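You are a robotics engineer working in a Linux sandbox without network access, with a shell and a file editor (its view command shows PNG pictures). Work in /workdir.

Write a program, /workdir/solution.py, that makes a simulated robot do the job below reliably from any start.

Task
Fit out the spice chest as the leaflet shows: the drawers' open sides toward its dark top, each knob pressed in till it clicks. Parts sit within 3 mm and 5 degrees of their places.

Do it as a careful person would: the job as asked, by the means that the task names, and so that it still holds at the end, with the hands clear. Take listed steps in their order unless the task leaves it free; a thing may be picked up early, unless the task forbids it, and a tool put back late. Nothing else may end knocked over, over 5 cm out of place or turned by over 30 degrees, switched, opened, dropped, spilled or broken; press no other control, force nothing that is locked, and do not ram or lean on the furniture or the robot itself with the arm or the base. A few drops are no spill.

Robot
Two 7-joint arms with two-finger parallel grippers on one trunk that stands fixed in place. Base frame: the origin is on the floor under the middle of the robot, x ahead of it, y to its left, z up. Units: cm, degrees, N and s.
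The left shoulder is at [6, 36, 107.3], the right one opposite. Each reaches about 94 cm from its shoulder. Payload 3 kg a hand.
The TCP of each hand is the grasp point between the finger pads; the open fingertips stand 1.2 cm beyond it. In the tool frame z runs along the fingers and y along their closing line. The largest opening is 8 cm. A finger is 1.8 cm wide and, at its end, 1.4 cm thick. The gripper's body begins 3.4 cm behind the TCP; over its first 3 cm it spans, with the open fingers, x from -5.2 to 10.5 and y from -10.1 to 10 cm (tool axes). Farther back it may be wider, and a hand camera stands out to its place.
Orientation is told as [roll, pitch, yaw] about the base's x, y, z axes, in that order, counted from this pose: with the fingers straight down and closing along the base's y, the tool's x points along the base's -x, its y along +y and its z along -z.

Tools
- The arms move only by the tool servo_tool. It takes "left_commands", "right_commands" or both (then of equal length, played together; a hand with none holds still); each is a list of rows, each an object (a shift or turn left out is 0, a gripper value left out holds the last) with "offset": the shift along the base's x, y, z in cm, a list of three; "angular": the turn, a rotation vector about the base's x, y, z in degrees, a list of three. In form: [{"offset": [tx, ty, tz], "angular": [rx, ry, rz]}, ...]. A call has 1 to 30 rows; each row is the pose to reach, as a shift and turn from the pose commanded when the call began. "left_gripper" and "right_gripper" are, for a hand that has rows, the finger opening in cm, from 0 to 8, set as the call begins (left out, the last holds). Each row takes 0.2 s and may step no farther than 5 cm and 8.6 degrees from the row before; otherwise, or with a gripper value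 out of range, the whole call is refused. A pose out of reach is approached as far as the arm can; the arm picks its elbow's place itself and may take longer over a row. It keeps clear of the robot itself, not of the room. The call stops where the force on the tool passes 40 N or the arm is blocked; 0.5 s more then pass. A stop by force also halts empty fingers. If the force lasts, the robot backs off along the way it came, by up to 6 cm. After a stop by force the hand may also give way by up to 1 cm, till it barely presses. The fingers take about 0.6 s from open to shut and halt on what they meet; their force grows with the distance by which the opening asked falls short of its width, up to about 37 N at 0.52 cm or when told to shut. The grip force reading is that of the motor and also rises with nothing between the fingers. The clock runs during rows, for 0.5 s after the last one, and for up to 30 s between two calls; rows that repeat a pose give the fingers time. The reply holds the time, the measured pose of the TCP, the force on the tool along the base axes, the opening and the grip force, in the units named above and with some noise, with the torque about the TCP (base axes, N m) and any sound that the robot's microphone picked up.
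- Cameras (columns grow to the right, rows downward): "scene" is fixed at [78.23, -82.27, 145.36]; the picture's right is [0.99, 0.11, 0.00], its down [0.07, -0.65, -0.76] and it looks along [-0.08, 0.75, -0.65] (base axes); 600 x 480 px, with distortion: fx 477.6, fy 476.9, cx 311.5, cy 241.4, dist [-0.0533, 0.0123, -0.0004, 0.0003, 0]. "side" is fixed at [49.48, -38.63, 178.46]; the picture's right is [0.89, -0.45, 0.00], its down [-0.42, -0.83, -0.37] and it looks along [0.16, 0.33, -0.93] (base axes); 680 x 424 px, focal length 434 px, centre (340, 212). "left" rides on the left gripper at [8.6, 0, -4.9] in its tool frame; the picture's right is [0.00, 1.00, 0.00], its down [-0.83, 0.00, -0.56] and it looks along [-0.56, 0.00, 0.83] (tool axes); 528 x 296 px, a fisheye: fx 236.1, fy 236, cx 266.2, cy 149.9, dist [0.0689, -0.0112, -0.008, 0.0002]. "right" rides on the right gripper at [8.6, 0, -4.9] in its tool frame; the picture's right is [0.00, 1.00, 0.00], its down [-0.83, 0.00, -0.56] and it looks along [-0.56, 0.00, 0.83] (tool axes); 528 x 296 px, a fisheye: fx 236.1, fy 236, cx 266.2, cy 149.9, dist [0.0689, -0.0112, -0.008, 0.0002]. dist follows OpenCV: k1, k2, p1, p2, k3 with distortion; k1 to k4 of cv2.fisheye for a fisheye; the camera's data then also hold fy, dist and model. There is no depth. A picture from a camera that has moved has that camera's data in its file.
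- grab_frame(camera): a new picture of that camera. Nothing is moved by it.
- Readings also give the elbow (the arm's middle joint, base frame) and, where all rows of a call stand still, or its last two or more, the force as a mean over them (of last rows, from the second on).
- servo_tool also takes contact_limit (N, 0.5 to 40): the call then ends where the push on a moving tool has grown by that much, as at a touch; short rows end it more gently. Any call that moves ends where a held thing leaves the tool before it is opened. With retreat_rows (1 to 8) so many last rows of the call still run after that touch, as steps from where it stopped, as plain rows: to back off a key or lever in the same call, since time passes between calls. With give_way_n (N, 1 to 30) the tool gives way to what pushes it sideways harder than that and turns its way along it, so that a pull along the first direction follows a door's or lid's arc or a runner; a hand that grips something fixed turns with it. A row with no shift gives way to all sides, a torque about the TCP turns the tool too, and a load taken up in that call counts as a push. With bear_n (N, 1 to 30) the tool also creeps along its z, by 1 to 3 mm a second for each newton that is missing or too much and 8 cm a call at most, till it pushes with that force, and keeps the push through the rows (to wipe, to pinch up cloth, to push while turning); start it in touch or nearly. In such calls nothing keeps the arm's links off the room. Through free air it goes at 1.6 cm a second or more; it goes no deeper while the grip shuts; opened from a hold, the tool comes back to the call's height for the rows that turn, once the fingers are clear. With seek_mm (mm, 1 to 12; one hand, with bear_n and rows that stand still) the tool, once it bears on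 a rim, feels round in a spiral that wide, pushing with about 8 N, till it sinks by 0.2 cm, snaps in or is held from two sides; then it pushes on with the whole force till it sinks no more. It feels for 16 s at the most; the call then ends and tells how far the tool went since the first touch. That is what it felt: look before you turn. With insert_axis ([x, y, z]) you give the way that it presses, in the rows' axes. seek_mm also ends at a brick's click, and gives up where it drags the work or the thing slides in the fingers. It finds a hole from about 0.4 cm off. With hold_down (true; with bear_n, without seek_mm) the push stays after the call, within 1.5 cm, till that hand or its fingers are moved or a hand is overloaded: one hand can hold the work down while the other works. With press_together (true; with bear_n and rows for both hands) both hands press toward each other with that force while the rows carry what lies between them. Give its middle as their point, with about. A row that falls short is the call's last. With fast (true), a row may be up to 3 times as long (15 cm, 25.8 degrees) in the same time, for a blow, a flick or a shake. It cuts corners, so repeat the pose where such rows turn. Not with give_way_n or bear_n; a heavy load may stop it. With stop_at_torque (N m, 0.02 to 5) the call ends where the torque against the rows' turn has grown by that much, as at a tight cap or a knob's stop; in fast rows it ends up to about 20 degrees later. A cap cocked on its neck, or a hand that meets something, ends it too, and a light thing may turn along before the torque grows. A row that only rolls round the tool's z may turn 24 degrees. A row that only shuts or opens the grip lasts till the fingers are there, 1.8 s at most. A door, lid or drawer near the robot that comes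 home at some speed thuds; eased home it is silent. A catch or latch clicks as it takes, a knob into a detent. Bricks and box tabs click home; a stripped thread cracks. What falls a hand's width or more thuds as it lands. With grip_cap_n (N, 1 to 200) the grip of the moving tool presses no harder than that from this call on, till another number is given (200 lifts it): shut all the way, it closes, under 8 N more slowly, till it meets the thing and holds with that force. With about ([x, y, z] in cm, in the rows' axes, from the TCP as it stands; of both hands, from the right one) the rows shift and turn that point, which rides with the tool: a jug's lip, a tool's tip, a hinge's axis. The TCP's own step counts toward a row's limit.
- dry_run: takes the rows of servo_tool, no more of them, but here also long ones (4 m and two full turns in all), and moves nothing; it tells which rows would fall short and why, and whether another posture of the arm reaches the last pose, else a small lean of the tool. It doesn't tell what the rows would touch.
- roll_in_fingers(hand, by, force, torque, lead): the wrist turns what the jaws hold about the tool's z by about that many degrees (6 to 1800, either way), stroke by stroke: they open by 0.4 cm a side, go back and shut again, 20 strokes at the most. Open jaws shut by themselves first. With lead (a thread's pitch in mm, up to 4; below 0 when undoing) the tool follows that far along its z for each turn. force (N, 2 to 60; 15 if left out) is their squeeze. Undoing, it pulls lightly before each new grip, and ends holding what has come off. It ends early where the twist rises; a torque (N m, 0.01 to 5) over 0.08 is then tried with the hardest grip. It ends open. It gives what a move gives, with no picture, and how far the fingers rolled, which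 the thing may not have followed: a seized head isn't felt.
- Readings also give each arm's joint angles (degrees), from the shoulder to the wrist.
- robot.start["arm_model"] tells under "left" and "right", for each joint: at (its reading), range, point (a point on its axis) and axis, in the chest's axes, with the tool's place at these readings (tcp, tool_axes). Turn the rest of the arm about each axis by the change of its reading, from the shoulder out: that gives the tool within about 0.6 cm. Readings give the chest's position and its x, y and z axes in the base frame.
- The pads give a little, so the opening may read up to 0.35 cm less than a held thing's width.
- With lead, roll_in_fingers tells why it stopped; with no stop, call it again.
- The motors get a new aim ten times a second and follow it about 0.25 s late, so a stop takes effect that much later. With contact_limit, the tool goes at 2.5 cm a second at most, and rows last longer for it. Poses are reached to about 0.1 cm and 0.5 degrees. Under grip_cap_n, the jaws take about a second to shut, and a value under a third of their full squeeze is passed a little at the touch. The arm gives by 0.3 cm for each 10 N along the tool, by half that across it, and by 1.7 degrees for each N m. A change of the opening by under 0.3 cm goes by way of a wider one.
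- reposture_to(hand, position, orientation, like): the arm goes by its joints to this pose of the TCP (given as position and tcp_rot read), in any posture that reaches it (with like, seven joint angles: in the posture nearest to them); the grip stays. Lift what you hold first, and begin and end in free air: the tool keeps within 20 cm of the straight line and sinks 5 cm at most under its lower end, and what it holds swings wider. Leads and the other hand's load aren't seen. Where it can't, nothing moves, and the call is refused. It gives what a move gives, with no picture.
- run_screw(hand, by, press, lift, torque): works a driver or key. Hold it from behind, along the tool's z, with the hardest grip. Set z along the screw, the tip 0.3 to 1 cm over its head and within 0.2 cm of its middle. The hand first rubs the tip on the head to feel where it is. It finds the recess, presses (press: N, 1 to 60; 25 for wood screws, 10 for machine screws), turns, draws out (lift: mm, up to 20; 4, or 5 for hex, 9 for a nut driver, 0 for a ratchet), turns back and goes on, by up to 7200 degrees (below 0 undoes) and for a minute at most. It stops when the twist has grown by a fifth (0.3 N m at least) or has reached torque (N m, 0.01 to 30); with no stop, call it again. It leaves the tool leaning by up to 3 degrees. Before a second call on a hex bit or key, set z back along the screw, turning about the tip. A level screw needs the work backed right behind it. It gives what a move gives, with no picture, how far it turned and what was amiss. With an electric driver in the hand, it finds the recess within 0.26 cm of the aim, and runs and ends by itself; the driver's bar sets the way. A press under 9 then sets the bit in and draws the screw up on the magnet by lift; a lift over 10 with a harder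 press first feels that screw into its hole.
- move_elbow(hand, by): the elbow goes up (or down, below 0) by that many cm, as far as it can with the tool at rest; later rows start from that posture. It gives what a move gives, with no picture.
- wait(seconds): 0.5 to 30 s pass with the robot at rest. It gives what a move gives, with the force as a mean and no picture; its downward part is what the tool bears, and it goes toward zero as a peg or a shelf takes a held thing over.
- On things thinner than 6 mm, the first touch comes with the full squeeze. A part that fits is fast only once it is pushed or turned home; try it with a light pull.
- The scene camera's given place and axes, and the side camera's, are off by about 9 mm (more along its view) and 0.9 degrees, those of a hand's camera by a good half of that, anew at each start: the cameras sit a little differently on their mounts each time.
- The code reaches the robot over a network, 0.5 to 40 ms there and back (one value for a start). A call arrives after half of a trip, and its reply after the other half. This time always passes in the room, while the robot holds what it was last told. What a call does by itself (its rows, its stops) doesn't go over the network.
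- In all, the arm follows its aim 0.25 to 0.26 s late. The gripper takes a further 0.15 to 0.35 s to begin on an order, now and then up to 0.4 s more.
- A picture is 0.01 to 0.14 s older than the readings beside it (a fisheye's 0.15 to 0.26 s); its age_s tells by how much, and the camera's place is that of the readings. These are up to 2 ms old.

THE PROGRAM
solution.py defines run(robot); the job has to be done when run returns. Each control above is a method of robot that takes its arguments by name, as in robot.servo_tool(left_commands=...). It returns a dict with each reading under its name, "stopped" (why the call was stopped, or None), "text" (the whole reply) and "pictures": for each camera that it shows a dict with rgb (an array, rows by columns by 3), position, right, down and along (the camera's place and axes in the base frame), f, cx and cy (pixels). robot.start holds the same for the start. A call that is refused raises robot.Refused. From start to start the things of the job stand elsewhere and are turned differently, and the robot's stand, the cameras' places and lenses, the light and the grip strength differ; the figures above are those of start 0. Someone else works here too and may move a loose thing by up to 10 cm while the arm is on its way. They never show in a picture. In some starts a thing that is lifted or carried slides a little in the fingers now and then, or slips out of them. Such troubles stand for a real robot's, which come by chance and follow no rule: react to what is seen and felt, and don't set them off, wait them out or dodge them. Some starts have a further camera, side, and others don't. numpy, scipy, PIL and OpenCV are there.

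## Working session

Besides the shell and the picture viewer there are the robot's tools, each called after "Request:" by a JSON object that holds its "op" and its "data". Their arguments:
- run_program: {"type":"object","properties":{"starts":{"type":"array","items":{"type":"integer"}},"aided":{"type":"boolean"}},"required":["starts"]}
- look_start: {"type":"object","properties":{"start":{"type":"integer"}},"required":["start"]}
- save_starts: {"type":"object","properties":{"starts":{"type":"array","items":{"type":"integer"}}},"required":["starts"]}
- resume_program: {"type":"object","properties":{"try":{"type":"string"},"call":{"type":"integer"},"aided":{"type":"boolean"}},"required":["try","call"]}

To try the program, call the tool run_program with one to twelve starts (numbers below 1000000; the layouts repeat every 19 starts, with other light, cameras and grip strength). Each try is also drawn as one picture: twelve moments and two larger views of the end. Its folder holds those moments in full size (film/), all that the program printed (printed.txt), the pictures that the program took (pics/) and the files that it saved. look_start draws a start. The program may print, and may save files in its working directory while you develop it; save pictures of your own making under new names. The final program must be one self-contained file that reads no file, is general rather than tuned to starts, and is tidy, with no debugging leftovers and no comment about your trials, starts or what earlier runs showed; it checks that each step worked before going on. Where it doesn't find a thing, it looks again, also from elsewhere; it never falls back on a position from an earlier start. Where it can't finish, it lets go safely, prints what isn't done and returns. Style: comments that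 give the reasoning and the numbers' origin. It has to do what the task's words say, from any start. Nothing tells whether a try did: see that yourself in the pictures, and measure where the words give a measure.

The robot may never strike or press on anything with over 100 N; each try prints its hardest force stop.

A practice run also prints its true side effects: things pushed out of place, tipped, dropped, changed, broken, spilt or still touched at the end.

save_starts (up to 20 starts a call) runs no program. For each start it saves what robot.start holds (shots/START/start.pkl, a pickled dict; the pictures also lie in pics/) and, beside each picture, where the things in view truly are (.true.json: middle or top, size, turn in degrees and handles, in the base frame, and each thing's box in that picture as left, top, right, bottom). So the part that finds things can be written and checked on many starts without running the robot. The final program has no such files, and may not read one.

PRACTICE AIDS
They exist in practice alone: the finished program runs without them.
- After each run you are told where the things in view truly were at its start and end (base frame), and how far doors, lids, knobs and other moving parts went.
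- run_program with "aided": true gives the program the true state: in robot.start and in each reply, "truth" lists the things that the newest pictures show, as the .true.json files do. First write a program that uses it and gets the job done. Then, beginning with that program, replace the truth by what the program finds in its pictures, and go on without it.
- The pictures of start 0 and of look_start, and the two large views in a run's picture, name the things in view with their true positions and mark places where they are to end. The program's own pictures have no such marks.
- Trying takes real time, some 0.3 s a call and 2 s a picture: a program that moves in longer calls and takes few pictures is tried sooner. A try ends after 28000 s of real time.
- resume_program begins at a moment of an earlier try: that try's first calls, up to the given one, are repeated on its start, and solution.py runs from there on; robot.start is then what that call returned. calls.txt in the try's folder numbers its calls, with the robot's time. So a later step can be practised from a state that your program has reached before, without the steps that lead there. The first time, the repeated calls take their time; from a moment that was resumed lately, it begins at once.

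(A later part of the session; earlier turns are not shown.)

```bash
cd /workdir && cat src/50_arm.py src/27_room.py
```

```text
# ---------------------------------------------------------------------------------------------
# Arms
# ---------------------------------------------------------------------------------------------
DOWNWARD = pose(turn=(0, 180, 0))  # the tool at roll, pitch and yaw 0
ROW_SHIFT, ROW_TURN = 4.6, 8.0  # a little under what servo_tool allows for one row
MOST_SWIVEL = np.radians(10)  # takes the elbow up to 4 cm aside


class Mishap(Exception):
    """A step did not go as planned.  The things round `place` have to be looked at again."""

    def __init__(self, message, place=None):
        super().__init__(message)
        self.place = place


def tool_pose(position, yaw, lean=(0, 0)):
    """Fingers down, turned by `yaw`, then leant by a rotation vector about the base's x and y."""
    return pose(position, (*lean, 0)) @ pose(turn=(0, 0, yaw)) @ DOWNWARD


def tool_angles(side, tool):
    """The lean and yaw of tool_pose(), with the yaw unwound to the turn that this arm would make."""
    up = -tool[:3, 2]
    lean = unit(np.array([-up[1], up[0]])) * np.degrees(np.arccos(np.clip(up[2], -1, 1)))
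    yaw = yaw_of(pose(turn=(*-lean, 0)) @ tool @ DOWNWARD)
    outward = tool[:3, 3] - SHOULDER[side]
    middle = np.degrees(np.arctan2(outward[1], outward[0])) + ROLL_MIDDLE[side] + posture(side, tool)[1]
    return np.r_[lean, middle + wrapped(yaw - middle)]


def drawn_back(tools, distance):
    return tools @ pose((0, 0, -distance))


def backed_off(tool, distance):
    """The tool drawn off a thing between its fingers, as steeply upward as they allow."""
    return shifted(tool, distance * unit(UP - tool[2, 1] * tool[:3, 1]))


def raised(side, tool, height):
    """The tool lifted to a height, and drawn toward the shoulder as far as its reach then demands."""
    tool = shifted(tool, max(0.0, height - tool[2, 3]) * UP)
    inward = unit((SHOULDER[side] - tool[:3, 3]) * [1, 1, 0])
    return shifted(tool, 1.1 * max(0.0, stretch(side, tool) - STRETCH - 0.1) * inward)


def between(first, second, share):
    step = pose(turn=share * turn_between(first, second))
    result = step @ first
    result[:3, 3] = first[:3, 3] + share * (second[:3, 3] - first[:3, 3])
    return result


def nearest_on(path, frame):
    """The pose along a path of poses that comes nearest to this one's place."""
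    points = np.array(path)[:, :3, 3]
    legs = np.diff(points, axis=0)
    shares = np.clip(((frame[:3, 3] - points[:-1]) * legs).sum(axis=1) / ((legs ** 2).sum(axis=1) + 1e-9), 0, 1)
    k = np.linalg.norm(points[:-1] + shares[:, None] * legs - frame[:3, 3], axis=1).argmin()
    return between(path[k], path[k + 1], shares[k])


class Hand:
    """One arm: its last readings, the pose that it was last told, and what it holds."""

    def __init__(self, robot, side):
        self.robot, self.side, self.camera, self.other = robot, side, Camera(), None
        self.held, self.hold, self.width = None, None, 0.0  # a thing, its pose in the tool frame, its width there
        self.failures = []  # tool poses at which something went wrong
        self.clicked = False  # since this was last cleared
        self.cramped = False  # the arm has got into a posture in which its joints run out of travel
        self.read(robot.start)
        self.aim = self.tool.copy()

    def read(self, reply):
        self.reply = reply
        self.tool = np.eye(4)
        self.tool[:3, :3] = Rotation.from_euler('xyz', reply[self.side + '_tcp_rot'], degrees=True).as_matrix()
        self.tool[:3, 3] = reply[self.side + '_position']
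        self.tool = self.tool @ DOWNWARD
        self.swivel = swivel_of(self.side, self.tool, reply[self.side + '_elbow'])
        # The first and the fifth joint stay within 90 degrees, unless the shoulder or the wrist has flipped over.
        flipped = np.abs(reply[self.side + '_joint angles'])[[0, 4]].max() > 110
        self.cramped |= flipped or 'at its end' in reply['text']
        self.opening = reply[self.side + '_opening']
        self.clicked |= 'snap' in reply['text']
        if self.held:
            thing, before = self.held, self.held.middle
            thing.pose = self.tool @ self.hold
            if self.opening < self.width - 0.35 or 'left the tool' in reply['text']:
                self.held, self.aim, thing.lost = None, self.tool.copy(), True
                way = before - thing.middle  # the hand has gone on by some 10 cm before a loss is noticed
                thing.pose = shifted(thing.pose, min(10, np.linalg.norm(way)) * unit(way))
                thing.pose[2, 3] += TABLE - thing.corners[:, 2].min()
                raise Mishap(f'the {thing.kind} slipped out of the fingers', thing.middle)

    def call(self, control, **arguments):
        try:
            self.read(control(**arguments))
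        except self.robot.Refused as refusal:
            raise Mishap(f'a move was refused: {refusal}') from None

    def send(self, poses, opening=None, **options):
        rows = {self.side + '_commands': [
            {'offset': (row[:3, 3] - self.aim[:3, 3]).tolist(), 'angular': turn_between(self.aim, row).tolist()}
            for row in poses]}
        if opening is not None:
            rows[self.side + '_gripper'] = float(opening)
        self.call(self.robot.servo_tool, **rows, **options)

    def back_out(self, path):
        """A link of the arm has met something, which the force on the tool does not show: go back a
        few rows along the path at once."""
        passed = np.linalg.norm((np.array(path) - self.tool) * [10, 10, 10, 1], axis=(1, 2)).argmin()
        self.failures.append(path[-1])
        self.aim = self.tool.copy()
        self.send(self.route([path[max(0, passed - 4)]], 0.8, self.aim)[:30])
        self.aim = self.tool.copy()
        raise Mishap(f'the {self.side} arm has touched something', drawn_back(self.tool, 12)[:3, 3])

    def play(self, poses, opening=None, **options):
        """Send poses as rows.  Returns why the arm stopped early, or None."""
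        for start in range(0, len(poses), 30):
            part = poses[start:start + 30]
            self.send(part, opening, **options)
            stopped, text = self.reply['stopped'], self.reply['text']
            if stopped and 'blocked' in stopped:
                self.back_out([self.aim] + part)
            if "on the row's line" in text:
                self.aim = nearest_on([self.aim] + part, self.tool)
            elif stopped or 'bear_n' in options or 'out of reach' in text:  # the robot now counts from where it is
                self.aim = self.tool.copy()
            else:
                self.aim = part[-1].copy()
                continue
            return stopped if stopped or start + 30 >= len(poses) else self.move(poses[-1], **options)
        return None

    def route(self, stops, pace, here):
        """Rows from a pose through the stops, easing in and out of each leg."""
        rows = []
        for stop in stops:
            first, last = (np.r_[frame[:3, 3], tool_angles(self.side, frame)] for frame in (here, stop))
            change = last - first
            turn = np.linalg.norm(change[3:5]) + abs(change[5])
            count = int(np.ceil(max(np.linalg.norm(change[:3]) / ROW_SHIFT, turn / ROW_TURN, 1e-3) / pace))
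            shares = [1] if count == 1 else (np.arange(count + 1) + 0.5).clip(0, count) / count
            for share in shares:
                state = first + share * change
                rows.append(tool_pose(state[:3], state[5], state[3:5]))
            here = stop
        return rows

    def move(self, *stops, pace=1.0, **options):
        return self.play(self.route(stops, pace, self.aim), **options)

    def roam(self, stops, opening, wall):
        """A long move.  As the wrist turns, the arm lets its elbow drift aside by up to 1 cm a row, toward
        the wall or down onto the things.  So it goes in stages, and the elbow is raised in between."""
        rows = self.route(stops, 1.0, self.aim)
        while rows:
            count = int(max(4, gaps(self.solids(), wall, 15.0)[0]))
            if stopped := self.play(rows[:count], opening):
                return stopped
            if abs(self.swivel) > MOST_SWIVEL:
                self.call(self.robot.move_elbow, hand=self.side, by=20)
            rows, opening = self.route(rows[count:count + 1], 1.05, self.aim) + rows[count + 1:], None
        return None

    def uncramp(self):
        """Go by the joints to the posture of the start, high above the bench and far from the wall."""
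        self.move(raised(self.side, self.aim, 102))
        self.call(self.robot.reposture_to, hand=self.side, position=[60, SHOULDER[self.side][1] / 2, 106],
                  orientation=[0, 0, 0], like=list(self.robot.start[self.side + '_joint angles']))
        self.aim, self.cramped = self.tool.copy(), False

    def pause(self):
        """Let the arm come to rest.  Rows count from the pose last commanded, which is not reported,
        so `aim` is drawn toward the readings: only in part where sticking joints explain the miss."""
        self.read(self.robot.wait(seconds=0.5))
        shift, turn = self.tool[:3, 3] - self.aim[:3, 3], turn_between(self.aim, self.tool)
        self.aim = between(self.aim, self.tool, 0.3 if np.linalg.norm(shift) < 0.3 and np.linalg.norm(turn) < 1 else 1)

    def settle(self, target):
        """Go to a pose as exactly as the joints allow."""
        self.move(target, pace=0.4)
        for _ in range(2):
            self.pause()
            if np.linalg.norm(target[:2, 3] - self.tool[:2, 3]) < 0.12:
                break
            self.move(target)

    def creep(self, depth, force):
        """Straight down until a touch.  A stop acts 0.25 s late, so the rows are only 1 mm long."""
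        steps = np.linspace(0, depth, min(30, int(np.ceil(depth / 0.1))) + 1)[1:]
        return self.play([shifted(self.aim, -step * UP) for step in steps], contact_limit=force)

    def set_opening(self, opening):
        return self.play([self.aim], opening=opening)

    def look(self):
        """A picture, once the arm has come to rest: it is up to 0.26 s older than its readings."""
        self.pause()
        picture = self.robot.grab_frame(camera=self.side)['pictures'][self.side]
        return View(picture, self.camera, (self.tool, self.opening), (self.other.tool, self.other.opening))

    def reluctance(self, tools):
        """An added cost for tool poses at or under those that have failed, so that another way is tried."""
        cost = 0.0
        for failure in self.failures:
            near = np.linalg.norm((tools[..., :3, 3] - failure[:3, 3]) * [1, 1, 0.15], axis=-1) < 2.5
            cost = cost + 2 * near * ((tools[..., :3, :3] * failure[:3, :3]).sum(axis=(-1, -2)) > 2.9)
        return cost

    def solids(self, tools=None, opening=None):
        """The arm and what it holds: where it is, or at other poses with the elbow raised."""
        tools, swivel = (self.tool[None], self.swivel) if tools is None else (np.array(tools), 0.0)
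        parts = [arm_solids(self.side, tools, max(self.opening, opening or 0), swivel)]
        if self.held:
            parts.append(solids(self.held.bounds, tools @ self.hold))
        return np.concatenate(parts, axis=1)


# ---------------------------------------------------------------------------------------------
# Room and reach.  A solid is a box in the base frame: its three axes, its middle and its half sides.
# ---------------------------------------------------------------------------------------------
def solids(boxes, frames):
    """Boxes (..., B, 2, 3) given in frames (..., 4, 4), as solids (..., B, 5, 3)."""
    axes = np.swapaxes(frames[..., :3, :3], -1, -2)
    middles = boxes.mean(axis=-2) @ axes + frames[..., None, :3, 3]
    result = np.empty(middles.shape[:-1] + (5, 3), np.float32)
    result[..., :3, :], result[..., 3, :] = axes[..., None, :, :], middles
    result[..., 4, :] = (boxes[..., 1, :] - boxes[..., 0, :]) / 2
    return result


NOTHING = np.empty((0, 5, 3), np.float32)


def solids_of(things):
    return np.concatenate([solids(thing.shape.boxes, thing.pose) for thing in things] + [NOTHING])


def grown(shapes, margin):
    result = shapes.copy()
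    result[..., 4, :] += margin
    return result


def gaps(groups, others, enough=3.0):
    """For each group of solids (N, B, 5, 3), the least gap to any of the others (M, 5, 3), by
    separating axes; negative where they overlap.  Gaps over `enough` are not worked out."""
    result = np.full(len(groups), enough)
    spans = [(np.abs(shapes[..., :3, :]) * shapes[..., 4, :, None]).sum(axis=-2) for shapes in (groups, others)]
    near = np.ones(groups.shape[:2] + (len(others),), bool)
    for k in range(3):
        near &= np.abs(groups[:, :, None, 3, k] - others[:, 3, k]) < spans[0][:, :, None, k] + spans[1][:, k] + enough
    group, member, other = np.nonzero(near)
    first, second = groups[group, member], others[other]
    turn = first[:, :3] @ second[:, :3].transpose(0, 2, 1)
    size, a, b = np.abs(turn), first[:, 4], second[:, 4]
    way = np.einsum('nij,nj->ni', first[:, :3], second[:, 3] - first[:, 3])
    gap = np.maximum((np.abs(way) - a - np.einsum('nij,nj->ni', size, b)).max(axis=1),
                     (np.abs(np.einsum('ni,nij->nj', way, turn)) - b - np.einsum('ni,nij->nj', a, size)).max(axis=1))
    for i, j in itertools.product(range(3), repeat=2):
        (i1, i2), (j1, j2) = ((i + 1) % 3, (i + 2) % 3), ((j + 1) % 3, (j + 2) % 3)
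        apart = (np.abs(way[:, i2] * turn[:, i1, j] - way[:, i1] * turn[:, i2, j]) - a[:, i1] * size[:, i2, j]
                 - a[:, i2] * size[:, i1, j] - b[:, j1] * size[:, i, j2] - b[:, j2] * size[:, i, j1])
        sine = np.hypot(turn[:, i1, j], turn[:, i2, j])
        gap = np.maximum(gap, np.where(sine > 0.05, apart / (sine + 1e-9), -np.inf))
    np.minimum.at(result, group, gap)
    return result


def block(*limits):
    return solids(box(*limits)[None], np.eye(4))


BENCH_TOP = block(45, 130, -130, 80, TABLE - 20, TABLE)
LEAFLET = block(100, 130, -130, 80, TABLE, 102)  # it leans away at the back of the bench


def walls_at(left):
    """What stands round the bench: the leaflet, and the wall on the left, which runs on past the robot."""
    return np.concatenate([LEAFLET, block(-10, 130, left, 90, TABLE, 200)])


SHOULDER = {'left': np.array([6, 36, 107.3]), 'right': np.array([6, -36, 107.3])}
# The wrist lies 20.7 behind the TCP and 8.8 off the tool's axis, toward the shoulder, and the arm
# stretches until it is 71.9 from the shoulder.
WRIST_BACK, WRIST_OFF, STRETCH = 20.7, 8.8, 71.7
FOLDED = 42  # with the wrist nearer than this, the elbow swings back and may go out to the wall
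UPPER_ARM, FOREARM, CRANK = 32.7, 39.3, np.radians(12)  # the forearm's axis passes above the elbow joint
ROLL_MIDDLE, ROLL_RANGE = {'left': -45, 'right': 45}, 152  # the last joint's, counted from the wrist's side
MOST_LEAN = 55  # of the tool; up to here these figures agree with the arm's readings


def posture(side, tools):
    """For tool poses: the wrist's place, the last joint's turn from its middle, and the tool's lean."""
    axis = tools[..., :3, 2]
    back = tools[..., :3, 3] - WRIST_BACK * axis
    inward = SHOULDER[side] - back - [0, 0, 10]  # the forearm bends down onto the tool, not up
    inward = unit(inward - (inward * axis).sum(axis=-1, keepdims=True) * axis)
    roll = np.degrees(np.arctan2((inward * tools[..., :3, 1]).sum(axis=-1), (inward * tools[..., :3, 0]).sum(axis=-1)))
    return back + WRIST_OFF * inward, wrapped(roll - ROLL_MIDDLE[side]), np.degrees(np.arccos(np.clip(-axis[..., 2], -1, 1)))


def stretch(side, tools):
    return np.linalg.norm(posture(side, tools)[0] - SHOULDER[side], axis=-1)


def upright_stretch(side, points):
    """The stretch with the fingers straight down at these points."""
    way = np.asarray(points) - SHOULDER[side]
    return np.hypot(np.hypot(way[..., 0], way[..., 1]) - WRIST_OFF, way[..., 2] + WRIST_BACK)


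def forearm_slant(length):
    """The angle between the forearm and the line from the shoulder to the wrist, when that is this long."""
    return np.arccos(np.clip((length ** 2 + FOREARM ** 2 - UPPER_ARM ** 2) / (2 * length * FOREARM), -1, 1)) + CRANK


def strain(side, tools, most_lean=MOST_LEAN):
    """What tool poses cost: leaning, and nearness to the arm's limits.  Infinite beyond them."""
    wrist, roll, lean = posture(side, tools)
    line, length = unit(wrist - SHOULDER[side]), np.linalg.norm(wrist - SHOULDER[side], axis=-1)
    cost = (lean / 25) ** 2 + ramp(length, STRETCH - 2.2, STRETCH) + ramp(np.abs(roll), ROLL_RANGE - 40, ROLL_RANGE)
    # The wrist may flip over where the tool comes to point higher than the forearm.
    slant = forearm_slant(length)[..., None]
    above = np.sin(slant) * line + np.cos(slant) * unit(UP - line * line[..., 2:])
    cost += 2 * ramp((above * tools[..., :3, 2]).sum(axis=-1), -0.2, 0.3)
    return np.where((length > STRETCH) | (length < FOLDED) | (np.abs(roll) > ROLL_RANGE) | (lean > most_lean), np.inf, cost)


def swivel_of(side, tool, elbow):
    """How far the elbow has swung about the line from the shoulder to the wrist, from its highest place."""
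    line = unit(posture(side, tool)[0] - SHOULDER[side])
    level = unit(np.cross(UP, line))
    return np.arctan2(level @ (elbow - SHOULDER[side]), np.cross(line, level) @ (elbow - SHOULDER[side]))


def arm_solids(side, tools, opening, swivel=0.0):
    """Hand, wrist and forearm at tool poses (N, 4, 4), with the margins that they have to keep."""
    hand = grown(solids(hand_boxes(opening), tools), np.where(FINGERS, 0.05, 0.4)[:, None])
    axis, wrist = tools[:, :3, 2], posture(side, tools)[0]
    for _ in range(2):
        line, length = unit(wrist - SHOULDER[side]), np.linalg.norm(wrist - SHOULDER[side], axis=1, keepdims=True)
        level = unit(np.cross(UP, line))
        slant, above = forearm_slant(length), np.cos(swivel) * np.cross(line, level) + np.sin(swivel) * level
        forearm, elbow = np.sin(slant) * above - np.cos(slant) * line, np.cross(above, line)
        # The wrist's hinge is square to the forearm and the tool's axis.  Where these are nearly in line
        # it stays like the elbow's, and where the tool points higher still, the wrist bends backward.
        hinge = np.cross(axis, forearm)
        bent = ramp(np.linalg.norm(hinge, axis=1, keepdims=True), 0.1, 0.35)
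        hinge = unit(hinge) * np.where((hinge * elbow).sum(axis=1, keepdims=True) > -0.1, 1, -1)
        aside = unit(np.cross(bent * hinge + (1 - bent) * elbow, axis))
        wrist = tools[:, :3, 3] - WRIST_BACK * axis + WRIST_OFF * aside
    frames = np.tile(np.eye(4), (2, len(tools), 1, 1))
    for frame, along in zip(frames, (forearm, aside)):
        third = unit(np.cross(along, np.cross(axis, aside)))
        frame[:, :3] = np.stack([along, np.cross(third, along), third, wrist], axis=2)
    # The forearm ends in a plate on the side toward the other arm; at the elbow it bulges the other way.
    inner = {'left': -1, 'right': 1}[side]
    forearm = np.array([box(14, 44, -5.5, 5.5, -5.5, 5.5), box(-4.5, 24, 0, 12 * inner, -4.5, 4.5),
                        box(34, 42, 0, -10.5 * inner, -3, 3)])
    return np.concatenate([hand, solids(forearm, frames[0]), solids(box(-13, 4.5, -5.5, 5.5, -8, 5)[None], frames[1])], axis=1)
```

```bash
cd /workdir && cat src/70_station.py src/45_fallen.py
```

```text
# ---------------------------------------------------------------------------------------------
# Getting about, and keeping track of the things on the bench
# ---------------------------------------------------------------------------------------------
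# In the order in which they are looked for: what is found earlier explains edges for the later.
KIT = {'case': 1, 'wide drawer': 1, 'small drawer': 4, 'rack': 1, 'lower shelf': 1, 'upper shelf': 1, 'rest': 1,
       'divider': 2, 'knob': 5}
# The left hand's tour, which the right one mirrors: x, y, z, yaw, lean about x and y.  Together the
# pictures show all of the bench within reach from several sides.
TOUR = ((58, 33, 101, 0, 0, 0), (66, 36, 100, 85, 0, 0), (75, 26, 101, 0, 0, 15), (70, 36, 100, -95, 0, 0),
        (80, 30, 101, -180, 0, -18), (80, 6, 102, -200, -8, -22), (70, 10, 99, -110, 0, 0), (62, 4, 98, -20, 0, 8))
QUARTERS = [np.array([x, y]) for x in (66, 84) for y in (-32, 0, 32)]  # middles of the bench's parts
CLEARANCE = 1.5  # on the way; the arm cuts corners by up to 1 cm
SAG = 1.2  # more for a hand that carries something, which may slide down in the fingers
SURE = 4.0  # log odds; more than any one picture can give


def toward(direction, distance=24):
    """Merits for viewpoint(): best is to look from this direction and distance."""
    return 3 * (unit(EYES) @ unit(np.asarray(direction, float)) - 1) - 0.01 * np.abs(np.linalg.norm(EYES, axis=1) - distance)


class Station:
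    """Both arms and all things of the job."""

    def __init__(self, robot):
        self.hands = [Hand(robot, 'left'), Hand(robot, 'right')]
        self.hands[0].other, self.hands[1].other = self.hands[::-1]
        self.things = [Thing(kind, np.eye(4)) for kind, number in KIT.items() for _ in range(number)]
        for thing in self.things:
            thing.lost = True
        self.case, self.rest = self.all('case')[0], self.all('rest')[0]
        # The bench's front edge, and the walls: until they are seen, as near as a parked hand allows.
        self.front, self.walls = None, walls_at(50)
        self.tours = self.reviews = 0  # each new one looks from other places than the last

    def all(self, *kinds):
        return [thing for thing in self.things if thing.kind in kinds]

    @property
    def scene(self):
        return [thing for thing in self.things if not thing.lost]

    @property
    def standing(self):
        """What is neither in a hand nor fitted into the case."""
        return [thing for thing in self.things if not thing.host and all(hand.held is not thing for hand in self.hands)]

    def obstacles(self, *but, fitted=True):
        things = [thing for thing in self.standing if thing not in but] + [thing for thing in self.things if thing.host and fitted]
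        return np.concatenate([solids_of(things), self.walls])

    def carry_along(self):
        """Keep the fitted parts with the case."""
        for thing in self.things:
            if thing.host:
                thing.pose = thing.host.pose @ thing.place

    def way(self, hand, target, opening):
        """Stops on a free way to the target: straight, or up, across and down, as low as may be."""
        fixed, arm = np.concatenate([self.obstacles()[:-len(self.walls)], BENCH_TOP]), hand.other.solids()[0]

        def clear(start, end, least):
            body = hand.solids([start] + hand.route([end], 0.4, start), opening)
            apart = np.minimum(gaps(body, arm) - 1.8, gaps(body, self.walls) + 0.3)
            return gaps(body, fixed).min() >= least - 0.1 and apart.min() >= min(0, apart[0] - 0.1)

        at_start, at_end = np.minimum(CLEARANCE, gaps(hand.solids([hand.aim, target], opening), fixed))
        for sag, height in itertools.product((SAG, 0) if hand.held else (0,), (0, 82, 85, 88, 90, 92, 94, 97, 100, 104, 110)):
            first, last = raised(hand.side, hand.aim, height), raised(hand.side, target, height)
            if clear(first, last, CLEARANCE + sag) and clear(hand.aim, first, at_start) and clear(last, target, at_end):
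                return [stop for stop, end in ((first, hand.aim), (last, target)) if height > end[2, 3]] + [target]
        return None

    def travel(self, hand, target, opening=None, ask=True):
        """Go by a free way.  With `ask`, the other hand gives way if it has to."""
        if hand.cramped and ask:
            self.tries(self.park, hand.other, False)
            self.tries(hand.uncramp)
        stops = self.way(hand, target, opening)
        for higher in (0, 14):
            if not stops and ask and not hand.other.held:
                if not self.tries(self.park, hand.other, False, higher):
                    self.park(hand, False)
                    self.park(hand.other, False, higher)
                stops = self.way(hand, target, opening)
        stopped = hand.roam(stops, opening, self.walls[1:]) if stops else 'no way is free'
        if stopped or np.linalg.norm(hand.tool[:3, 3] - target[:3, 3]) > 1 or np.linalg.norm(turn_between(hand.tool, target)) > 3:
            hand.failures.append(target)
            raise Mishap(f'the {hand.side} hand did not arrive: {stopped or "out of reach"}')

    @staticmethod
    def tries(move, *arguments):
        """Make a move that the job can do without.  Tells whether it worked."""
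        try:
            move(*arguments)
        except Mishap:
            return False
        return True

    def park(self, hand, ask=True, higher=0):
        target = shifted(PARKED[hand.side], higher * UP)
        if np.linalg.norm((hand.tool - target)[:3, 3]) > 1:
            self.travel(hand, target, ask=ask)

    def clear_for(self, hand, tools):
        """Send the other hand away if it would be close to this one at these poses."""
        if gaps(hand.solids(tools), hand.other.solids()[0]).min() < 2.5:
            self.park(hand.other, not hand.held)

    def look_at(self, target, merits):
        """A picture by whichever free hand gets the better view; as a list, empty if neither can."""
        options = [(*viewpoint(hand, target, merits, self.obstacles()), hand) for hand in self.hands if not hand.held]
        _, tool, hand = min(options, key=lambda option: option[0])
        if tool is None:
            return []
        if np.linalg.norm(hand.other.tool[:2, 3] - target[:2]) < 22:
            self.park(hand.other)
        return [hand.look()] if self.tries(self.travel, hand, tool, 8.0) else []

    def look_round(self, place, azimuths):
        target = np.r_[place[:2], TABLE + 4]
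        return [view for azimuth in np.radians(azimuths)
                for view in self.look_at(target, toward([np.cos(azimuth), np.sin(azimuth), 1.6], 30))]

    def tour(self):
        views, offset = [], level_pose(0, 0, 0, 140 * self.tours)[:3, 0] * 2.5 * (self.tours > 0)
        self.tours += 1
        self.park(self.hands[1])
        for hand, sign in zip(self.hands, (1, -1)):
            for x, y, z, yaw, about_x, about_y in TOUR:
                tool = tool_pose(offset + (x, sign * y, z), sign * yaw, (sign * about_x, about_y))
                if not hand.held and self.tries(self.travel, hand, tool, 8.0):
                    views.append(hand.look())
            self.park(hand)
        return views

    def survey(self):
        """Find everything, and correct the cameras' mounts on it."""
        views = self.tour()
        learn_bench(views)
        front, left = bench_edges(views)
        self.walls = walls_at(left - 0.5)
        frame = calibrate_on_case(views)
        if frame is None:
            raise Mishap('the case is not to be seen')
        self.front, self.case.pose, self.case.lost = front, frame, False
        for _ in range(2):  # the more is found, the better the mounts are known, and the more is found
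            fit([sliding(thing) for thing in self.scene], views, self.scene, (3, 2, 1.2), True)
            self.take_stock(views, BENCH)
        fit([sliding(thing) for thing in self.scene], views, self.scene, (1.5, 1), True)
        self.tell_faces(views)
        for thing in self.things:
            if thing.lost:
                raise Mishap(f'the {thing.kind} is not to be seen', self.case.middle)

    def vacant(self, kind):
        fitted = [thing.middle for thing in self.all(kind) if thing.host]
        return [place for place in STEPS[kind]
                if all(np.linalg.norm(Thing(kind, self.case.pose @ place).middle - middle) > 1 for middle in fitted)]

    def take_stock(self, views, region, places=()):
        """Look for all that is lost: as it was laid out in the region, and fallen round the places."""
        if self.case.lost:
            self.find_case(views, region)
        for kind in KIT:
            # The shelves differ only by one groove, which tell_faces() reads.
            lost = [thing for thing in self.all(*(BOARDS[:2] if 'shelf' in kind else [kind])) if thing.lost]
            if not lost or kind in ('case', 'lower shelf'):
                continue
            known, area = self.scene, region
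            shelves = [thing for thing in known if 'shelf' in thing.kind and thing in self.standing]
            if kind in ('rest', 'divider') and shelves and region is BENCH:
                area = around(shelves[0].middle, 18)
            guesses = (knob_guesses(views, area, known, len(lost), False) if kind == 'knob'
                       else upright_guesses(kind, views, area, known, len(lost)))
            options = rated(kind, guesses, views, known, sliding)
            # An empty slot has a drawer's outline too, so any good sighting elsewhere comes before it.
            seats = [[self.case.pose @ thing.place] for thing in lost if thing.place is not None]
            options += [(min(merit, BELIEVED[kind] + 0.1) if 'drawer' in kind else merit, thing)
                        for merit, thing in rated(kind, seats, views, known, sliding)]
            for place in places if kind not in ('rest', 'rack') else ():
                if sum(merit > CERTAIN and not overlaps(thing, known) for merit, thing in options) < len(lost):
                    guesses = (knob_guesses(views, around(place, 24), known, len(lost), True) if kind == 'knob'
                               else fallen_guesses(kind, views, place, self.front, known, 6 + 4 * len(lost)))
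                    # With twice the freedom a fit always gains a little.
                    options += [(merit - 0.05, thing) for merit, thing in rated(kind, guesses, views, known, tumbling)]
            for merit, found in sorted(options, key=lambda option: -option[0]):
                if lost and merit > BELIEVED[kind] - 0.08 * bool(places) and not overlaps(found, self.scene):
                    thing = min(lost, key=lambda thing: np.linalg.norm(thing.middle - found.middle))
                    thing.pose, thing.lost, thing.signs = found.pose, False, np.zeros(2)
                    lost.remove(thing)
                    thing.bed_down()
                    self.note_if_in(thing)

    def note_if_in(self, part):
        """A part that has slipped over its opening may well have dropped into it."""
        if part.place is not None:
            seated = Thing(part.kind, self.case.pose @ part.place)
            offset, lined_up = part.middle - seated.middle, np.abs(part.pose[:3, :3].T @ seated.pose[:3, :3]).diagonal()
            if (np.linalg.norm(offset[:2]) < 0.6 and offset[2] < entry_of(part.kind) - 0.3
                    and (part.pose[2, 2] > 0.95 if part.kind == 'knob' else lined_up.min() > 0.99)):
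                part.host, part.pose = self.case, seated.pose

    def find_case(self, views, region):
        trials, before = [], self.case.pose
        for frame in itertools.chain(*case_guesses(views, region)):
            self.case.pose = frame
            trials.append((self.confirm(self.case, views_of(frame[:3, 3], views)), self.case.pose))
        merit, frame = max(trials, key=lambda trial: trial[0], default=(0, None))
        self.case.lost = merit < BELIEVED['case']
        self.case.pose = before if self.case.lost else frame
        self.carry_along()

    def tell_faces(self, views):
        """Settle which side of each drawer is open, and which face of which shelf has no groove."""
        things = [thing for thing in self.standing if not thing.lost and ('drawer' in thing.kind or 'shelf' in thing.kind)]
        for thing in things:
            read_faces(thing, views, self.scene)
        lower, upper = self.all(*BOARDS[:2])
        for thing in things:
            for side, slant in ((-1, 0), (1, 0), (-1, 0.7), (1, 0.7), (-1, -0.7), (1, -0.7), (None, 0)):
                if thing is lower and upper in things and upper.signs.min() < lower.signs.min():
                    lower.pose, upper.pose, lower.signs, upper.signs = upper.pose, lower.pose, upper.signs, lower.signs
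                if thing.signs[0] > thing.signs[1]:
                    thing.turn_round()
                plain = thing is not lower or upper not in things or lower.signs[0] < min(0, upper.signs.min()) - SURE
                if thing is upper or side is None or plain and thing.signs[1] - thing.signs[0] > SURE:
                    break
                for view in self.look_at(thing.middle, toward(thing.pose[:3, :3] @ [slant, side, 0] + 0.8 * UP)):
                    for seen in things:
                        read_faces(seen, [view], self.scene)

    def confirm(self, thing, views, span=1.2):
        """Correct a thing's place from close views, and tell how well they then bear it out."""
        start, trials = thing.pose, []
        for search in (False, True):
            thing.pose = start
            if search:
                align(sliding(thing), views, self.scene, (span, span, 0, 0, 0, 6 * (thing.kind != 'knob')))
            self.carry_along()
            fit([sliding(thing, 0.5, 4)], views, self.scene, (2, 1.2, 1.0))
            self.carry_along()
            trials.append((rating(thing, views, self.scene) - 0.02 * search, thing.pose))
        merit, frame = max(trials, key=lambda trial: trial[0])
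        thing.pose = frame if merit > 0.8 * DOUBTED[thing.kind] else start
        self.carry_along()
        return merit

    def expect(self, thing, views):
        """As confirm(), for a thing that has to be there before the hand may go on."""
        if self.confirm(thing, views) < DOUBTED[thing.kind]:
            thing.lost = True
            raise Mishap(f'the {thing.kind} is not where it was', thing.middle)

    def check_round(self, place, views):
        """Correct the things round a place, and note those that the views do not bear out."""
        for thing in self.standing:
            if not thing.lost and np.linalg.norm(thing.middle[:2] - place[:2]) < 24:
                merit = self.confirm(thing, views)
                thing.lost = merit < DOUBTED[thing.kind] and support(thing, views, self.scene)[1] > 30

    def review(self, place):
        """Look at a place again and correct what is known there.  While a thing is missing, look from
        more sides, and at last over the whole bench."""
        azimuths = np.array([120, 240, 180, 50, 310]) + 12 * (self.reviews % 3 - 1)
        self.reviews += 1
        views = self.look_round(place, azimuths[:2])
        self.check_round(place, views)
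        if any(thing.lost for thing in self.things):
            views += self.look_round(place, azimuths[2:])
            self.check_round(place, views)
            self.take_stock(views, around(place, 24), [place])
        if any(thing.lost for thing in self.things):
            views += self.tour()
            self.take_stock(views, BENCH, QUARTERS)
        self.tell_faces(views)
# ---------------------------------------------------------------------------------------------
# Finding a part that has fallen and may lean any way: straight edges that no known thing explains
# are matched between views, and the part's outline is swung round each of them.
# ---------------------------------------------------------------------------------------------
class Sketch:
    """The unexplained straight edges of a view, redrawn without distortion round a place."""

    FOCAL, HALF = 280.0, 270  # pixels; about as fine as the picture, and 44 degrees to each side

    def __init__(self, view, place, known):
        ahead = unit(place - view.eye)
        self.eye, self.axes = view.eye, frame_of(view.eye, unit(np.cross(ahead, [1, 0, 0])), ahead)[:3, :3]
        grid = np.dstack(np.meshgrid(*[np.arange(2 * self.HALF + 1)] * 2))
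        tint = view.tints(view.pixels(self.eye + self.rays(grid)))
        ends = [cv2.createLineSegmentDetector().detect(np.clip(128 + 90 * image, 0, 255).astype(np.uint8))[0]
                for image in (tint[..., :2].mean(axis=2), tint[..., 0] - tint[..., 2])]
        ends = np.vstack([found.reshape(-1, 2, 2) for found in ends if found is not None] + [np.empty((0, 2, 2))])
        ends = ends[np.linalg.norm(ends[:, 1] - ends[:, 0], axis=1) > 9]
        outlines = [np.empty((0, 2, 3))]
        for thing in known:
            points, tangents = thing.shape.edges(to_local(thing.pose, view.eye))
            shows = ~view.hidden(to_world(thing.pose, points), [other for other in known if other is not thing])
            outlines.append(to_world(thing.pose, points[shows, None] + tangents[shows, None] * [[-0.35], [0.35]]))
        self.draw(self.pixels(np.vstack(outlines)))
        along = ends[:, :1] + np.linspace(0.1, 0.9, 7)[:, None] * (ends[:, 1:] - ends[:, :1])
        heading = unit(ends[:, 1:] - ends[:, :1])
        wood = np.max([self.sample(woodiness(tint), along + side * heading[..., ::-1] * [1, -1]) for side in (-2, 2)], axis=0)
        points = (self.eye + 25 * self.rays(along)).reshape(-1, 3)
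        new = view.covers(points, view.pixels(points)).reshape(wood.shape) * wood * (self.match(along, heading) < 0.4)
        self.ends = ends[new.mean(axis=1) > 0.35]
        self.draw(self.ends)

    def rays(self, pixels):
        return np.concatenate([(pixels - self.HALF) / self.FOCAL, np.ones(pixels.shape[:-1] + (1,))], axis=-1) @ self.axes.T

    def pixels(self, points):
        local = (points - self.eye) @ self.axes
        return self.HALF + self.FOCAL * local[..., :2] / np.maximum(local[..., 2:], 1)

    def sample(self, field, pixels):
        index = np.clip(np.rint(pixels), 0, 2 * self.HALF).astype(np.int32)
        return field[index[..., 1], index[..., 0]]

    def draw(self, segments):
        """Keep the segments as a blurred field of twice their directions."""
        field = np.zeros((2 * self.HALF + 1,) * 2 + (2,), np.float32)
        for start, end in np.clip(segments, -9999, 9999):
            doubled = (unit(end - start) @ [1, 1j]) ** 2
            cv2.line(field, *[tuple(map(int, np.rint(point))) for point in (start, end)], (doubled.real, doubled.imag))
        field = 5.5 * cv2.GaussianBlur(field, (0, 0), 2).view(np.complex64)[..., 0]
        self.field = np.pad((field / np.maximum(np.abs(field), 1))[1:-1, 1:-1], 1)

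    def match(self, pixels, headings):
        """How well edges with these places and directions agree with the drawn ones, from 0 to 1."""
        doubled = (headings[..., 0] - 1j * headings[..., 1]) ** 2
        found = self.sample(self.field, pixels) * doubled / (np.abs(doubled) + 1e-12)
        return np.maximum(found.real - np.abs(found.imag), 0)

    def agreement(self, points, directions):
        pixels = self.pixels(points)
        return self.match(pixels, self.pixels(points + 0.1 * directions) - pixels)


def shared_lines(sketches, space, count):
    """The ends of the lines, within a box, that most sketches show."""
    lines = [np.empty((0, 2, 3))]
    for first, second in itertools.combinations(sketches, 2):
        rays = [sketch.rays(sketch.ends) for sketch in (first, second)]
        normals = [unit(np.cross(ray[:, 0], ray[:, 1])) for ray in rays]
        one, two = np.nonzero(np.abs(normals[0] @ normals[1].T) < 0.98)

        def pierce(eye, ray, origin, normal):
            return eye + ray * ((normal @ (origin - eye))[:, None] / np.einsum('nij,nj->ni', ray, normal))[..., None]

        ends = np.hstack([pierce(first.eye, rays[0][one], second.eye, normals[1][two]),
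                          pierce(second.eye, rays[1][two], first.eye, normals[0][one])])
        along = np.einsum('nij,nj->ni', ends, unit(ends[:, 1] - ends[:, 0]))
        overlap = np.minimum(along[:, 1], along[:, 2:].max(axis=1)) - np.maximum(along[:, 0], along[:, 2:].min(axis=1))
        ends = np.take_along_axis(ends, np.argsort(along, axis=1)[:, 1:3, None], axis=1)
        lines.append(ends[(overlap > 1.2) & (overlap < 17) & (depth_in(space[None], ends.mean(axis=1))[:, 0] > 0)])
    lines = np.vstack(lines)
    spans = lines[:, 1:] - lines[:, :1]
    points = lines[:, :1] + np.linspace(0.05, 0.95, 8)[:, None] * spans
    votes = sum((sketch.agreement(points, unit(spans)).mean(axis=1) for sketch in sketches), np.zeros(len(lines)))
    merits = (votes - 1.5) * np.sqrt(np.linalg.norm(spans[:, 0], axis=1))  # any pair gives two votes
    found = []
    while len(found) < count and merits.max(initial=0) > 0:
        start, end = lines[merits.argmax()]
        found.append((start, end))
        merits[np.linalg.norm(np.cross(lines - start, unit(end - start)), axis=2).max(axis=1) < 0.3] = 0
    return found


def fallen_guesses(kind, views, place, front, known, count):
    """The poses of a boxy thing, with one edge on a shared line, that explain most of the sketches."""
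    place = np.r_[place[:2], TABLE + 4]
    views = [view for view in views_of(place, views) if view.pose[:3, 2] @ unit(place - view.eye) > 0.7]
    thing, sketches = Thing(kind, np.eye(4)), [Sketch(view, place, known) for view in views[:7]]
    points, directions = [], []
    for axis, signs in itertools.product(range(3), itertools.product((-1, 1), repeat=2)):
        shares = np.linspace(-1, 1, 2 * int(thing.half[axis] / 0.9) + 1)[1::2]
        points += [np.insert(np.array(signs, float), axis, share) * thing.half for share in shares]
        directions += [np.eye(3)[axis]] * len(shares)
    points, directions = np.array(points), np.array(directions)
    normals = np.sign(points) * (1 - directions)  # of the two faces that meet at each point
    rolls = np.array([pose(turn=(angle, 0, 0)) for angle in range(0, 360, 6)])
    trials = []
    space = box(front + 0.8, 96, *BENCH[:, 1], TABLE - 0.5, TABLE + 17)  # clear of the bench's edge and the leaflet
    for start, end in shared_lines(sketches, space, 30):
        length, along = np.linalg.norm(end - start), unit(end - start)
        across = unit(np.cross(along, np.eye(3)[np.abs(along).argmin()]))
        line = frame_of((start + end) / 2, across, np.cross(along, across))
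        for order in itertools.permutations(range(3)):
            half, turn = thing.half[list(order)], np.eye(4)
            turn[:3, :3] = np.eye(3)[list(order)] * np.linalg.det(np.eye(3)[list(order)])
            slack = half[0] - length / 2 + 0.5
            if slack < 0 or half[0] < 1:
                continue
            frames = np.vstack([line @ rolls @ pose((shift, *half[1:])) @ turn for shift in np.arange(-slack, slack + 0.2, 0.4)])
            frames = frames[frames[:, 2, 3] - np.abs(frames[:, 2, :3]) @ thing.half > TABLE - 0.5]
            axes = frames[:, :3, :3].transpose(0, 2, 1)
            world, score = points @ axes + frames[:, None, :3, 3], np.zeros(len(frames))
            for sketch in sketches:
                eye = np.einsum('nij,nj->ni', axes, sketch.eye - frames[:, :3, 3])
                shows = (normals * (eye[:, None] - points) > 0).any(axis=2)
                score += ((sketch.agreement(world, directions @ axes) - 0.15) * shows).sum(axis=1)
            trials += [(score[k], frames[k]) for k in np.argsort(-score)[:5]]
    guesses = []
    for _, frame in sorted(trials, key=lambda trial: -trial[0]):
        guess = Thing(kind, frame @ pose(-thing.centre))
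        if not overlaps(guess, known) and all(cKDTree(other.corners).query(guess.corners)[0].max() > 0.7 for other in guesses):
            guesses.append(guess)
        if len(guesses) == count:
            break
    return [[guess.pose] + [guess.pose @ thing.half_turn(0)] * ('drawer' in kind) for guess in guesses]
```

```bash
cd /workdir && cp -r src old/src_031 && cat src/*.py > tmp/before.py && grep -n -E '^.{121,}$' src/*.py | sed 's/^src\///' ; python3 dev/unused.py; which black autopep8 yapf ruff
```

```text
25_kit.py:13:        walls += [box(side * 8.0, side * 8.8, -8.9, 8.9, FLOOR, RIM), box(side * 0.33, side * 7.6, 7.7, 8.9, FLOOR, RIM)]
25_kit.py:45:                   + [box(-6, 6, side * y0, side * y1, 0, 2.5) for side in (-1, 1) for y0, y1 in ((0.5, 5.5), (6.5, 8.5))],
25_kit.py:106:            turns = [[(0, 0, 0)], [(0, 90, 0), (0, -90, 0)], [(90, 0, 0), (-90, 0, 0)] + [(180, 0, 0)] * ('drawer' in self.kind)]
25_kit.py:109:        return [shifted(frame, (TABLE - min(0, to_world(frame, self.shape.points)[:, 2].min())) * UP) for frame in frames]
25_kit.py:113:        ranks = [np.array([stance @ turn for stance in self.stances(rank) for turn in self.symmetries()]) for rank in range(3)]
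25_kit.py:124:                turn = pose(np.r_[self.middle[:2], to_world(stance, self.centre)[2]], angle * unit(np.cross(self.pose[:3, :3] @ wanted, UP)))
27_room.py:82:    return back + WRIST_OFF * inward, wrapped(roll - ROLL_MIDDLE[side]), np.degrees(np.arccos(np.clip(-axis[..., 2], -1, 1)))
27_room.py:109:    return np.where((length > STRETCH) | (length < FOLDED) | (np.abs(roll) > ROLL_RANGE) | (lean > most_lean), np.inf, cost)
27_room.py:143:    return np.concatenate([hand, solids(forearm, frames[0]), solids(box(-13, 4.5, -5.5, 5.5, -8, 5)[None], frames[1])], axis=1)
40_find.py:48:            start, end = (np.clip((view.eye[:2] + side * 36 - self.low) // CELL, 0, shape).astype(int) for side in (-1, 1))
40_find.py:104:            score += (sample(wood, outline - normals * np.minimum(half, 0.5)) - 0.6 * sample(wood, outline + 0.6 * normals)) @ share
40_find.py:230:    blobs = np.array([(cv2.GaussianBlur(plane.dark, (0, 0), 0.4 / CELL) - 0.7 * cv2.GaussianBlur(plane.dark, (0, 0), 1.6 / CELL))
45_fallen.py:27:        wood = np.max([self.sample(woodiness(tint), along + side * heading[..., ::-1] * [1, -1]) for side in (-2, 2)], axis=0)
45_fallen.py:34:        return np.concatenate([(pixels - self.HALF) / self.FOCAL, np.ones(pixels.shape[:-1] + (1,))], axis=-1) @ self.axes.T
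45_fallen.py:119:            frames = np.vstack([line @ rolls @ pose((shift, *half[1:])) @ turn for shift in np.arange(-slack, slack + 0.2, 0.4)])
45_fallen.py:131:        if not overlaps(guess, known) and all(cKDTree(other.corners).query(guess.corners)[0].max() > 0.7 for other in guesses):
60_grips.py:17:    return [frame_of(origin, np.multiply(way, closing), np.cos(tilt) * inward + np.sin(tilt) * np.cross(closing, inward))
60_grips.py:65:                               for tool in fan((0, 0, HEAD - 0.25 * (abs(tilt) >= 120)), (np.cos(angle), np.sin(angle), 0),
60_grips.py:88:    for normal, inner, outer in (((1, 0, 0), 7.6, 8.8), ((-1, 0, 0), 7.6, 8.8), ((0, -1, 0), 7.7, 8.9), ((0, 1, 0), 7.7, 9.83)):
60_grips.py:110:TAKEN = {side: grown(arm_solids(other, np.array([shifted(PARKED[other], -drop * UP) for drop in (0, 8)]), 8.0), 2.0).reshape(-1, 5, 3)
60_grips.py:118:    return np.where((gap < 0) | (gaps(arms, np.concatenate([BENCH_TOP, TAKEN[side]]), 0.1) < 0), np.inf, 2 * (1 - gap / 0.8) ** 2)
60_grips.py:123:                  for yaw in range(0, 360, 15) for lean in (0, 15, 30, 45) for angle in range(0, 360 if lean else 1, 45)])
60_grips.py:180:                best = Plan(total.min(), self.hand, self.thing, self.picks[k], self.grips[k], self.widths[k], goals[goal])
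60_grips.py:192:    middle = frame_of(np.mean([grip[:3, 3] for grip, _ in tools.values()], axis=0), unit(right - left), unit(left + right))
60_grips.py:203:        if all((gaps(arm_solids(hand.side, np.array([drawn_back(frames[k] @ grip, back) for back in (0, 4, 8)]), opening),
60_grips.py:216:    costs = costs + np.minimum(strain(taker.side, tools, 32).min(axis=0), np.where(lean < 46, 4 + (lean / 25) ** 2, np.inf))
60_grips.py:258:    costs = (0.08 * strain(hand.side, tools, 50) + hand.reluctance(tools) + 0.004 * way + 2 * across - merits[:, None]).ravel()
60_grips.py:262:        clear = batch[gaps(hand.solids(tools[batch], 8.0), np.concatenate([obstacles, CLUTTER, TAKEN[hand.side]])) > 2.0]
70_station.py:19:    return 3 * (unit(EYES) @ unit(np.asarray(direction, float)) - 1) - 0.01 * np.abs(np.linalg.norm(EYES, axis=1) - distance)
70_station.py:49:        things = [thing for thing in self.standing if thing not in but] + [thing for thing in self.things if thing.host and fitted]
70_station.py:68:        for sag, height in itertools.product((SAG, 0) if hand.held else (0,), (0, 82, 85, 88, 90, 92, 94, 97, 100, 104, 110)):
70_station.py:87:        if stopped or np.linalg.norm(hand.tool[:3, 3] - target[:3, 3]) > 1 or np.linalg.norm(turn_between(hand.tool, target)) > 3:
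70_station.py:216:        things = [thing for thing in self.standing if not thing.lost and ('drawer' in thing.kind or 'shelf' in thing.kind)]
80_job.py:169:            host = min(self.all('small drawer', 'wide drawer'), key=lambda drawer: np.linalg.norm((drawer.place - place)[:3, 3]))
80_job.py:225:        room = gaps(arm_solids(hand.side, np.array([tool_at(h) for h in heights]), opening_for(hand.width)), self.obstacles())
80_job.py:237:            costs = strain(hand.side, above) + hand.reluctance(above) + np.mean([poking(hand, row, obstacles) for row in tools], axis=0)
80_job.py:279:        beyond = {hand: np.maximum(0, upright_stretch(hand.side, spots + 2 * part.half[2] * UP) - STRETCH + 2 + lean) / (1 + lean)
80_job.py:283:                 + np.min([beyond[hand] + 0.3 * max(0, upright_stretch(hand.side, tops).min() - STRETCH) for hand in beyond], axis=0))
80_job.py:286:        turns = np.array([level_pose(0, 0, -TABLE, yaw) @ stance for stance in part.stances(rank) for yaw in range(0, 360, 45)])
80_job.py:298:                yield (frames[best, free, None] @ symmetries).reshape(-1, 4, 4), np.repeat(costs[best, free], len(symmetries))
80_job.py:312:                    alike = (goals[:, None, :3, :3] * (plan.goal @ part.symmetries())[:, :3, :3]).sum(axis=(2, 3)).max(axis=1) > 2.9
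80_job.py:356:        costs = 0.06 * length + 0.3 * (length > 0) + 9 * (base.corners[:, 0].min() + shifts[:, 0] < self.front + 2) * (shifts[:, 0] < 0)
80_job.py:373:                room = {'knob': 4.2, 'small drawer': 2.6, 'wide drawer': 2.6}.get(thing.kind, 1) if base is self.case else 0.5
80_job.py:374:                blocking[thing] = (gaps(sweeps, shape) < min(0.7, now - 0.05)) | (gaps(ends[order], shape, 5.0) < min(room, now - 0.05))
80_job.py:388:        return thing.kind in BOARDS and abs(thing.corners[:, 2].min() - TABLE - REST_FLOOR) < 0.3 and abs(thing.pose[2, 2]) > 0.99
80_job.py:430:                needs[side] += [to_world(self.case.pose, place[:3, 3] + (DEPTH + 4) * UP) for place in self.vacant(kind)]
80_job.py:437:        movable = [thing for thing in self.standing if thing is not part and not thing.lost and thing.kind not in ('rest', 'rack')]
80_job.py:447:            options += zip(costs[np.isfinite(costs)] + blocks @ trouble, arms, map(tuple, blocks), itertools.repeat(hand))
80_job.py:453:                    if self.make_way(thing, {}, grown(arm, 1.5)) if thing is self.case else self.set_aside(thing, arm, [0]):
80_job.py:469:        costs = costs + np.where(gaps(solids(hand_boxes(widths), tools), BENCH_TOP) > 0.05, (posture('left', tools)[2] / 25) ** 2, np.inf)
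80_job.py:471:            ends.append(strain(side, everywhere(tools[k])) + crowding(side, everywhere(tools[k]), np.full(len(steps) ** 2, widths[k]),
80_job.py:473:        room, gap = (gaps(solids(part.bounds, everywhere(frame)), others) for frame in (bedded, shifted(part.pose, 0.3 * UP)))
80_job.py:474:        ends, gap = np.where(room > 0.5, np.min(ends, axis=0), np.inf).reshape(shifts.shape[:2]), gap.reshape(shifts.shape[:2])
80_job.py:475:        tolls = 0.3 + 3 * np.maximum(0, min(0.3, gap[here]) - gap) ** 2  # it may brush past things, but not go through them
80_job.py:483:            cells.append(min(near, key=lambda cell: costs[cell] + tolls[cell] + 1e-3 * np.hypot(*np.subtract(cell, cells[-1]))))
80_job.py:512:        plan = cheapest(hold.best(self.seats(parts[0]), spare=spare_of(kind), most_lean=46 if kind == 'knob' else 32) for hold in self.holds(parts))
80_job.py:525:        return self.set_aside(knob, ranks=[3], holds=[Holds(hand, knob, self.obstacles(knob), ways=ways) for hand in self.hands])
unused: ['restore', 'KIND', 'START']
attr unused: ['told']
undefined: set()
prepare {'j'}
faces {'eye'}which: no black in (/usr/local/sbin:/usr/local/bin:/usr/sbin:/usr/bin:/sbin:/bin)
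which: no autopep8 in (/usr/local/sbin:/usr/local/bin:/usr/sbin:/usr/bin:/sbin:/bin)
which: no yapf in (/usr/local/sbin:/usr/local/bin:/usr/sbin:/usr/bin:/sbin:/bin)
which: no ruff in (/usr/local/sbin:/usr/local/bin:/usr/sbin:/usr/bin:/sbin:/bin)
```

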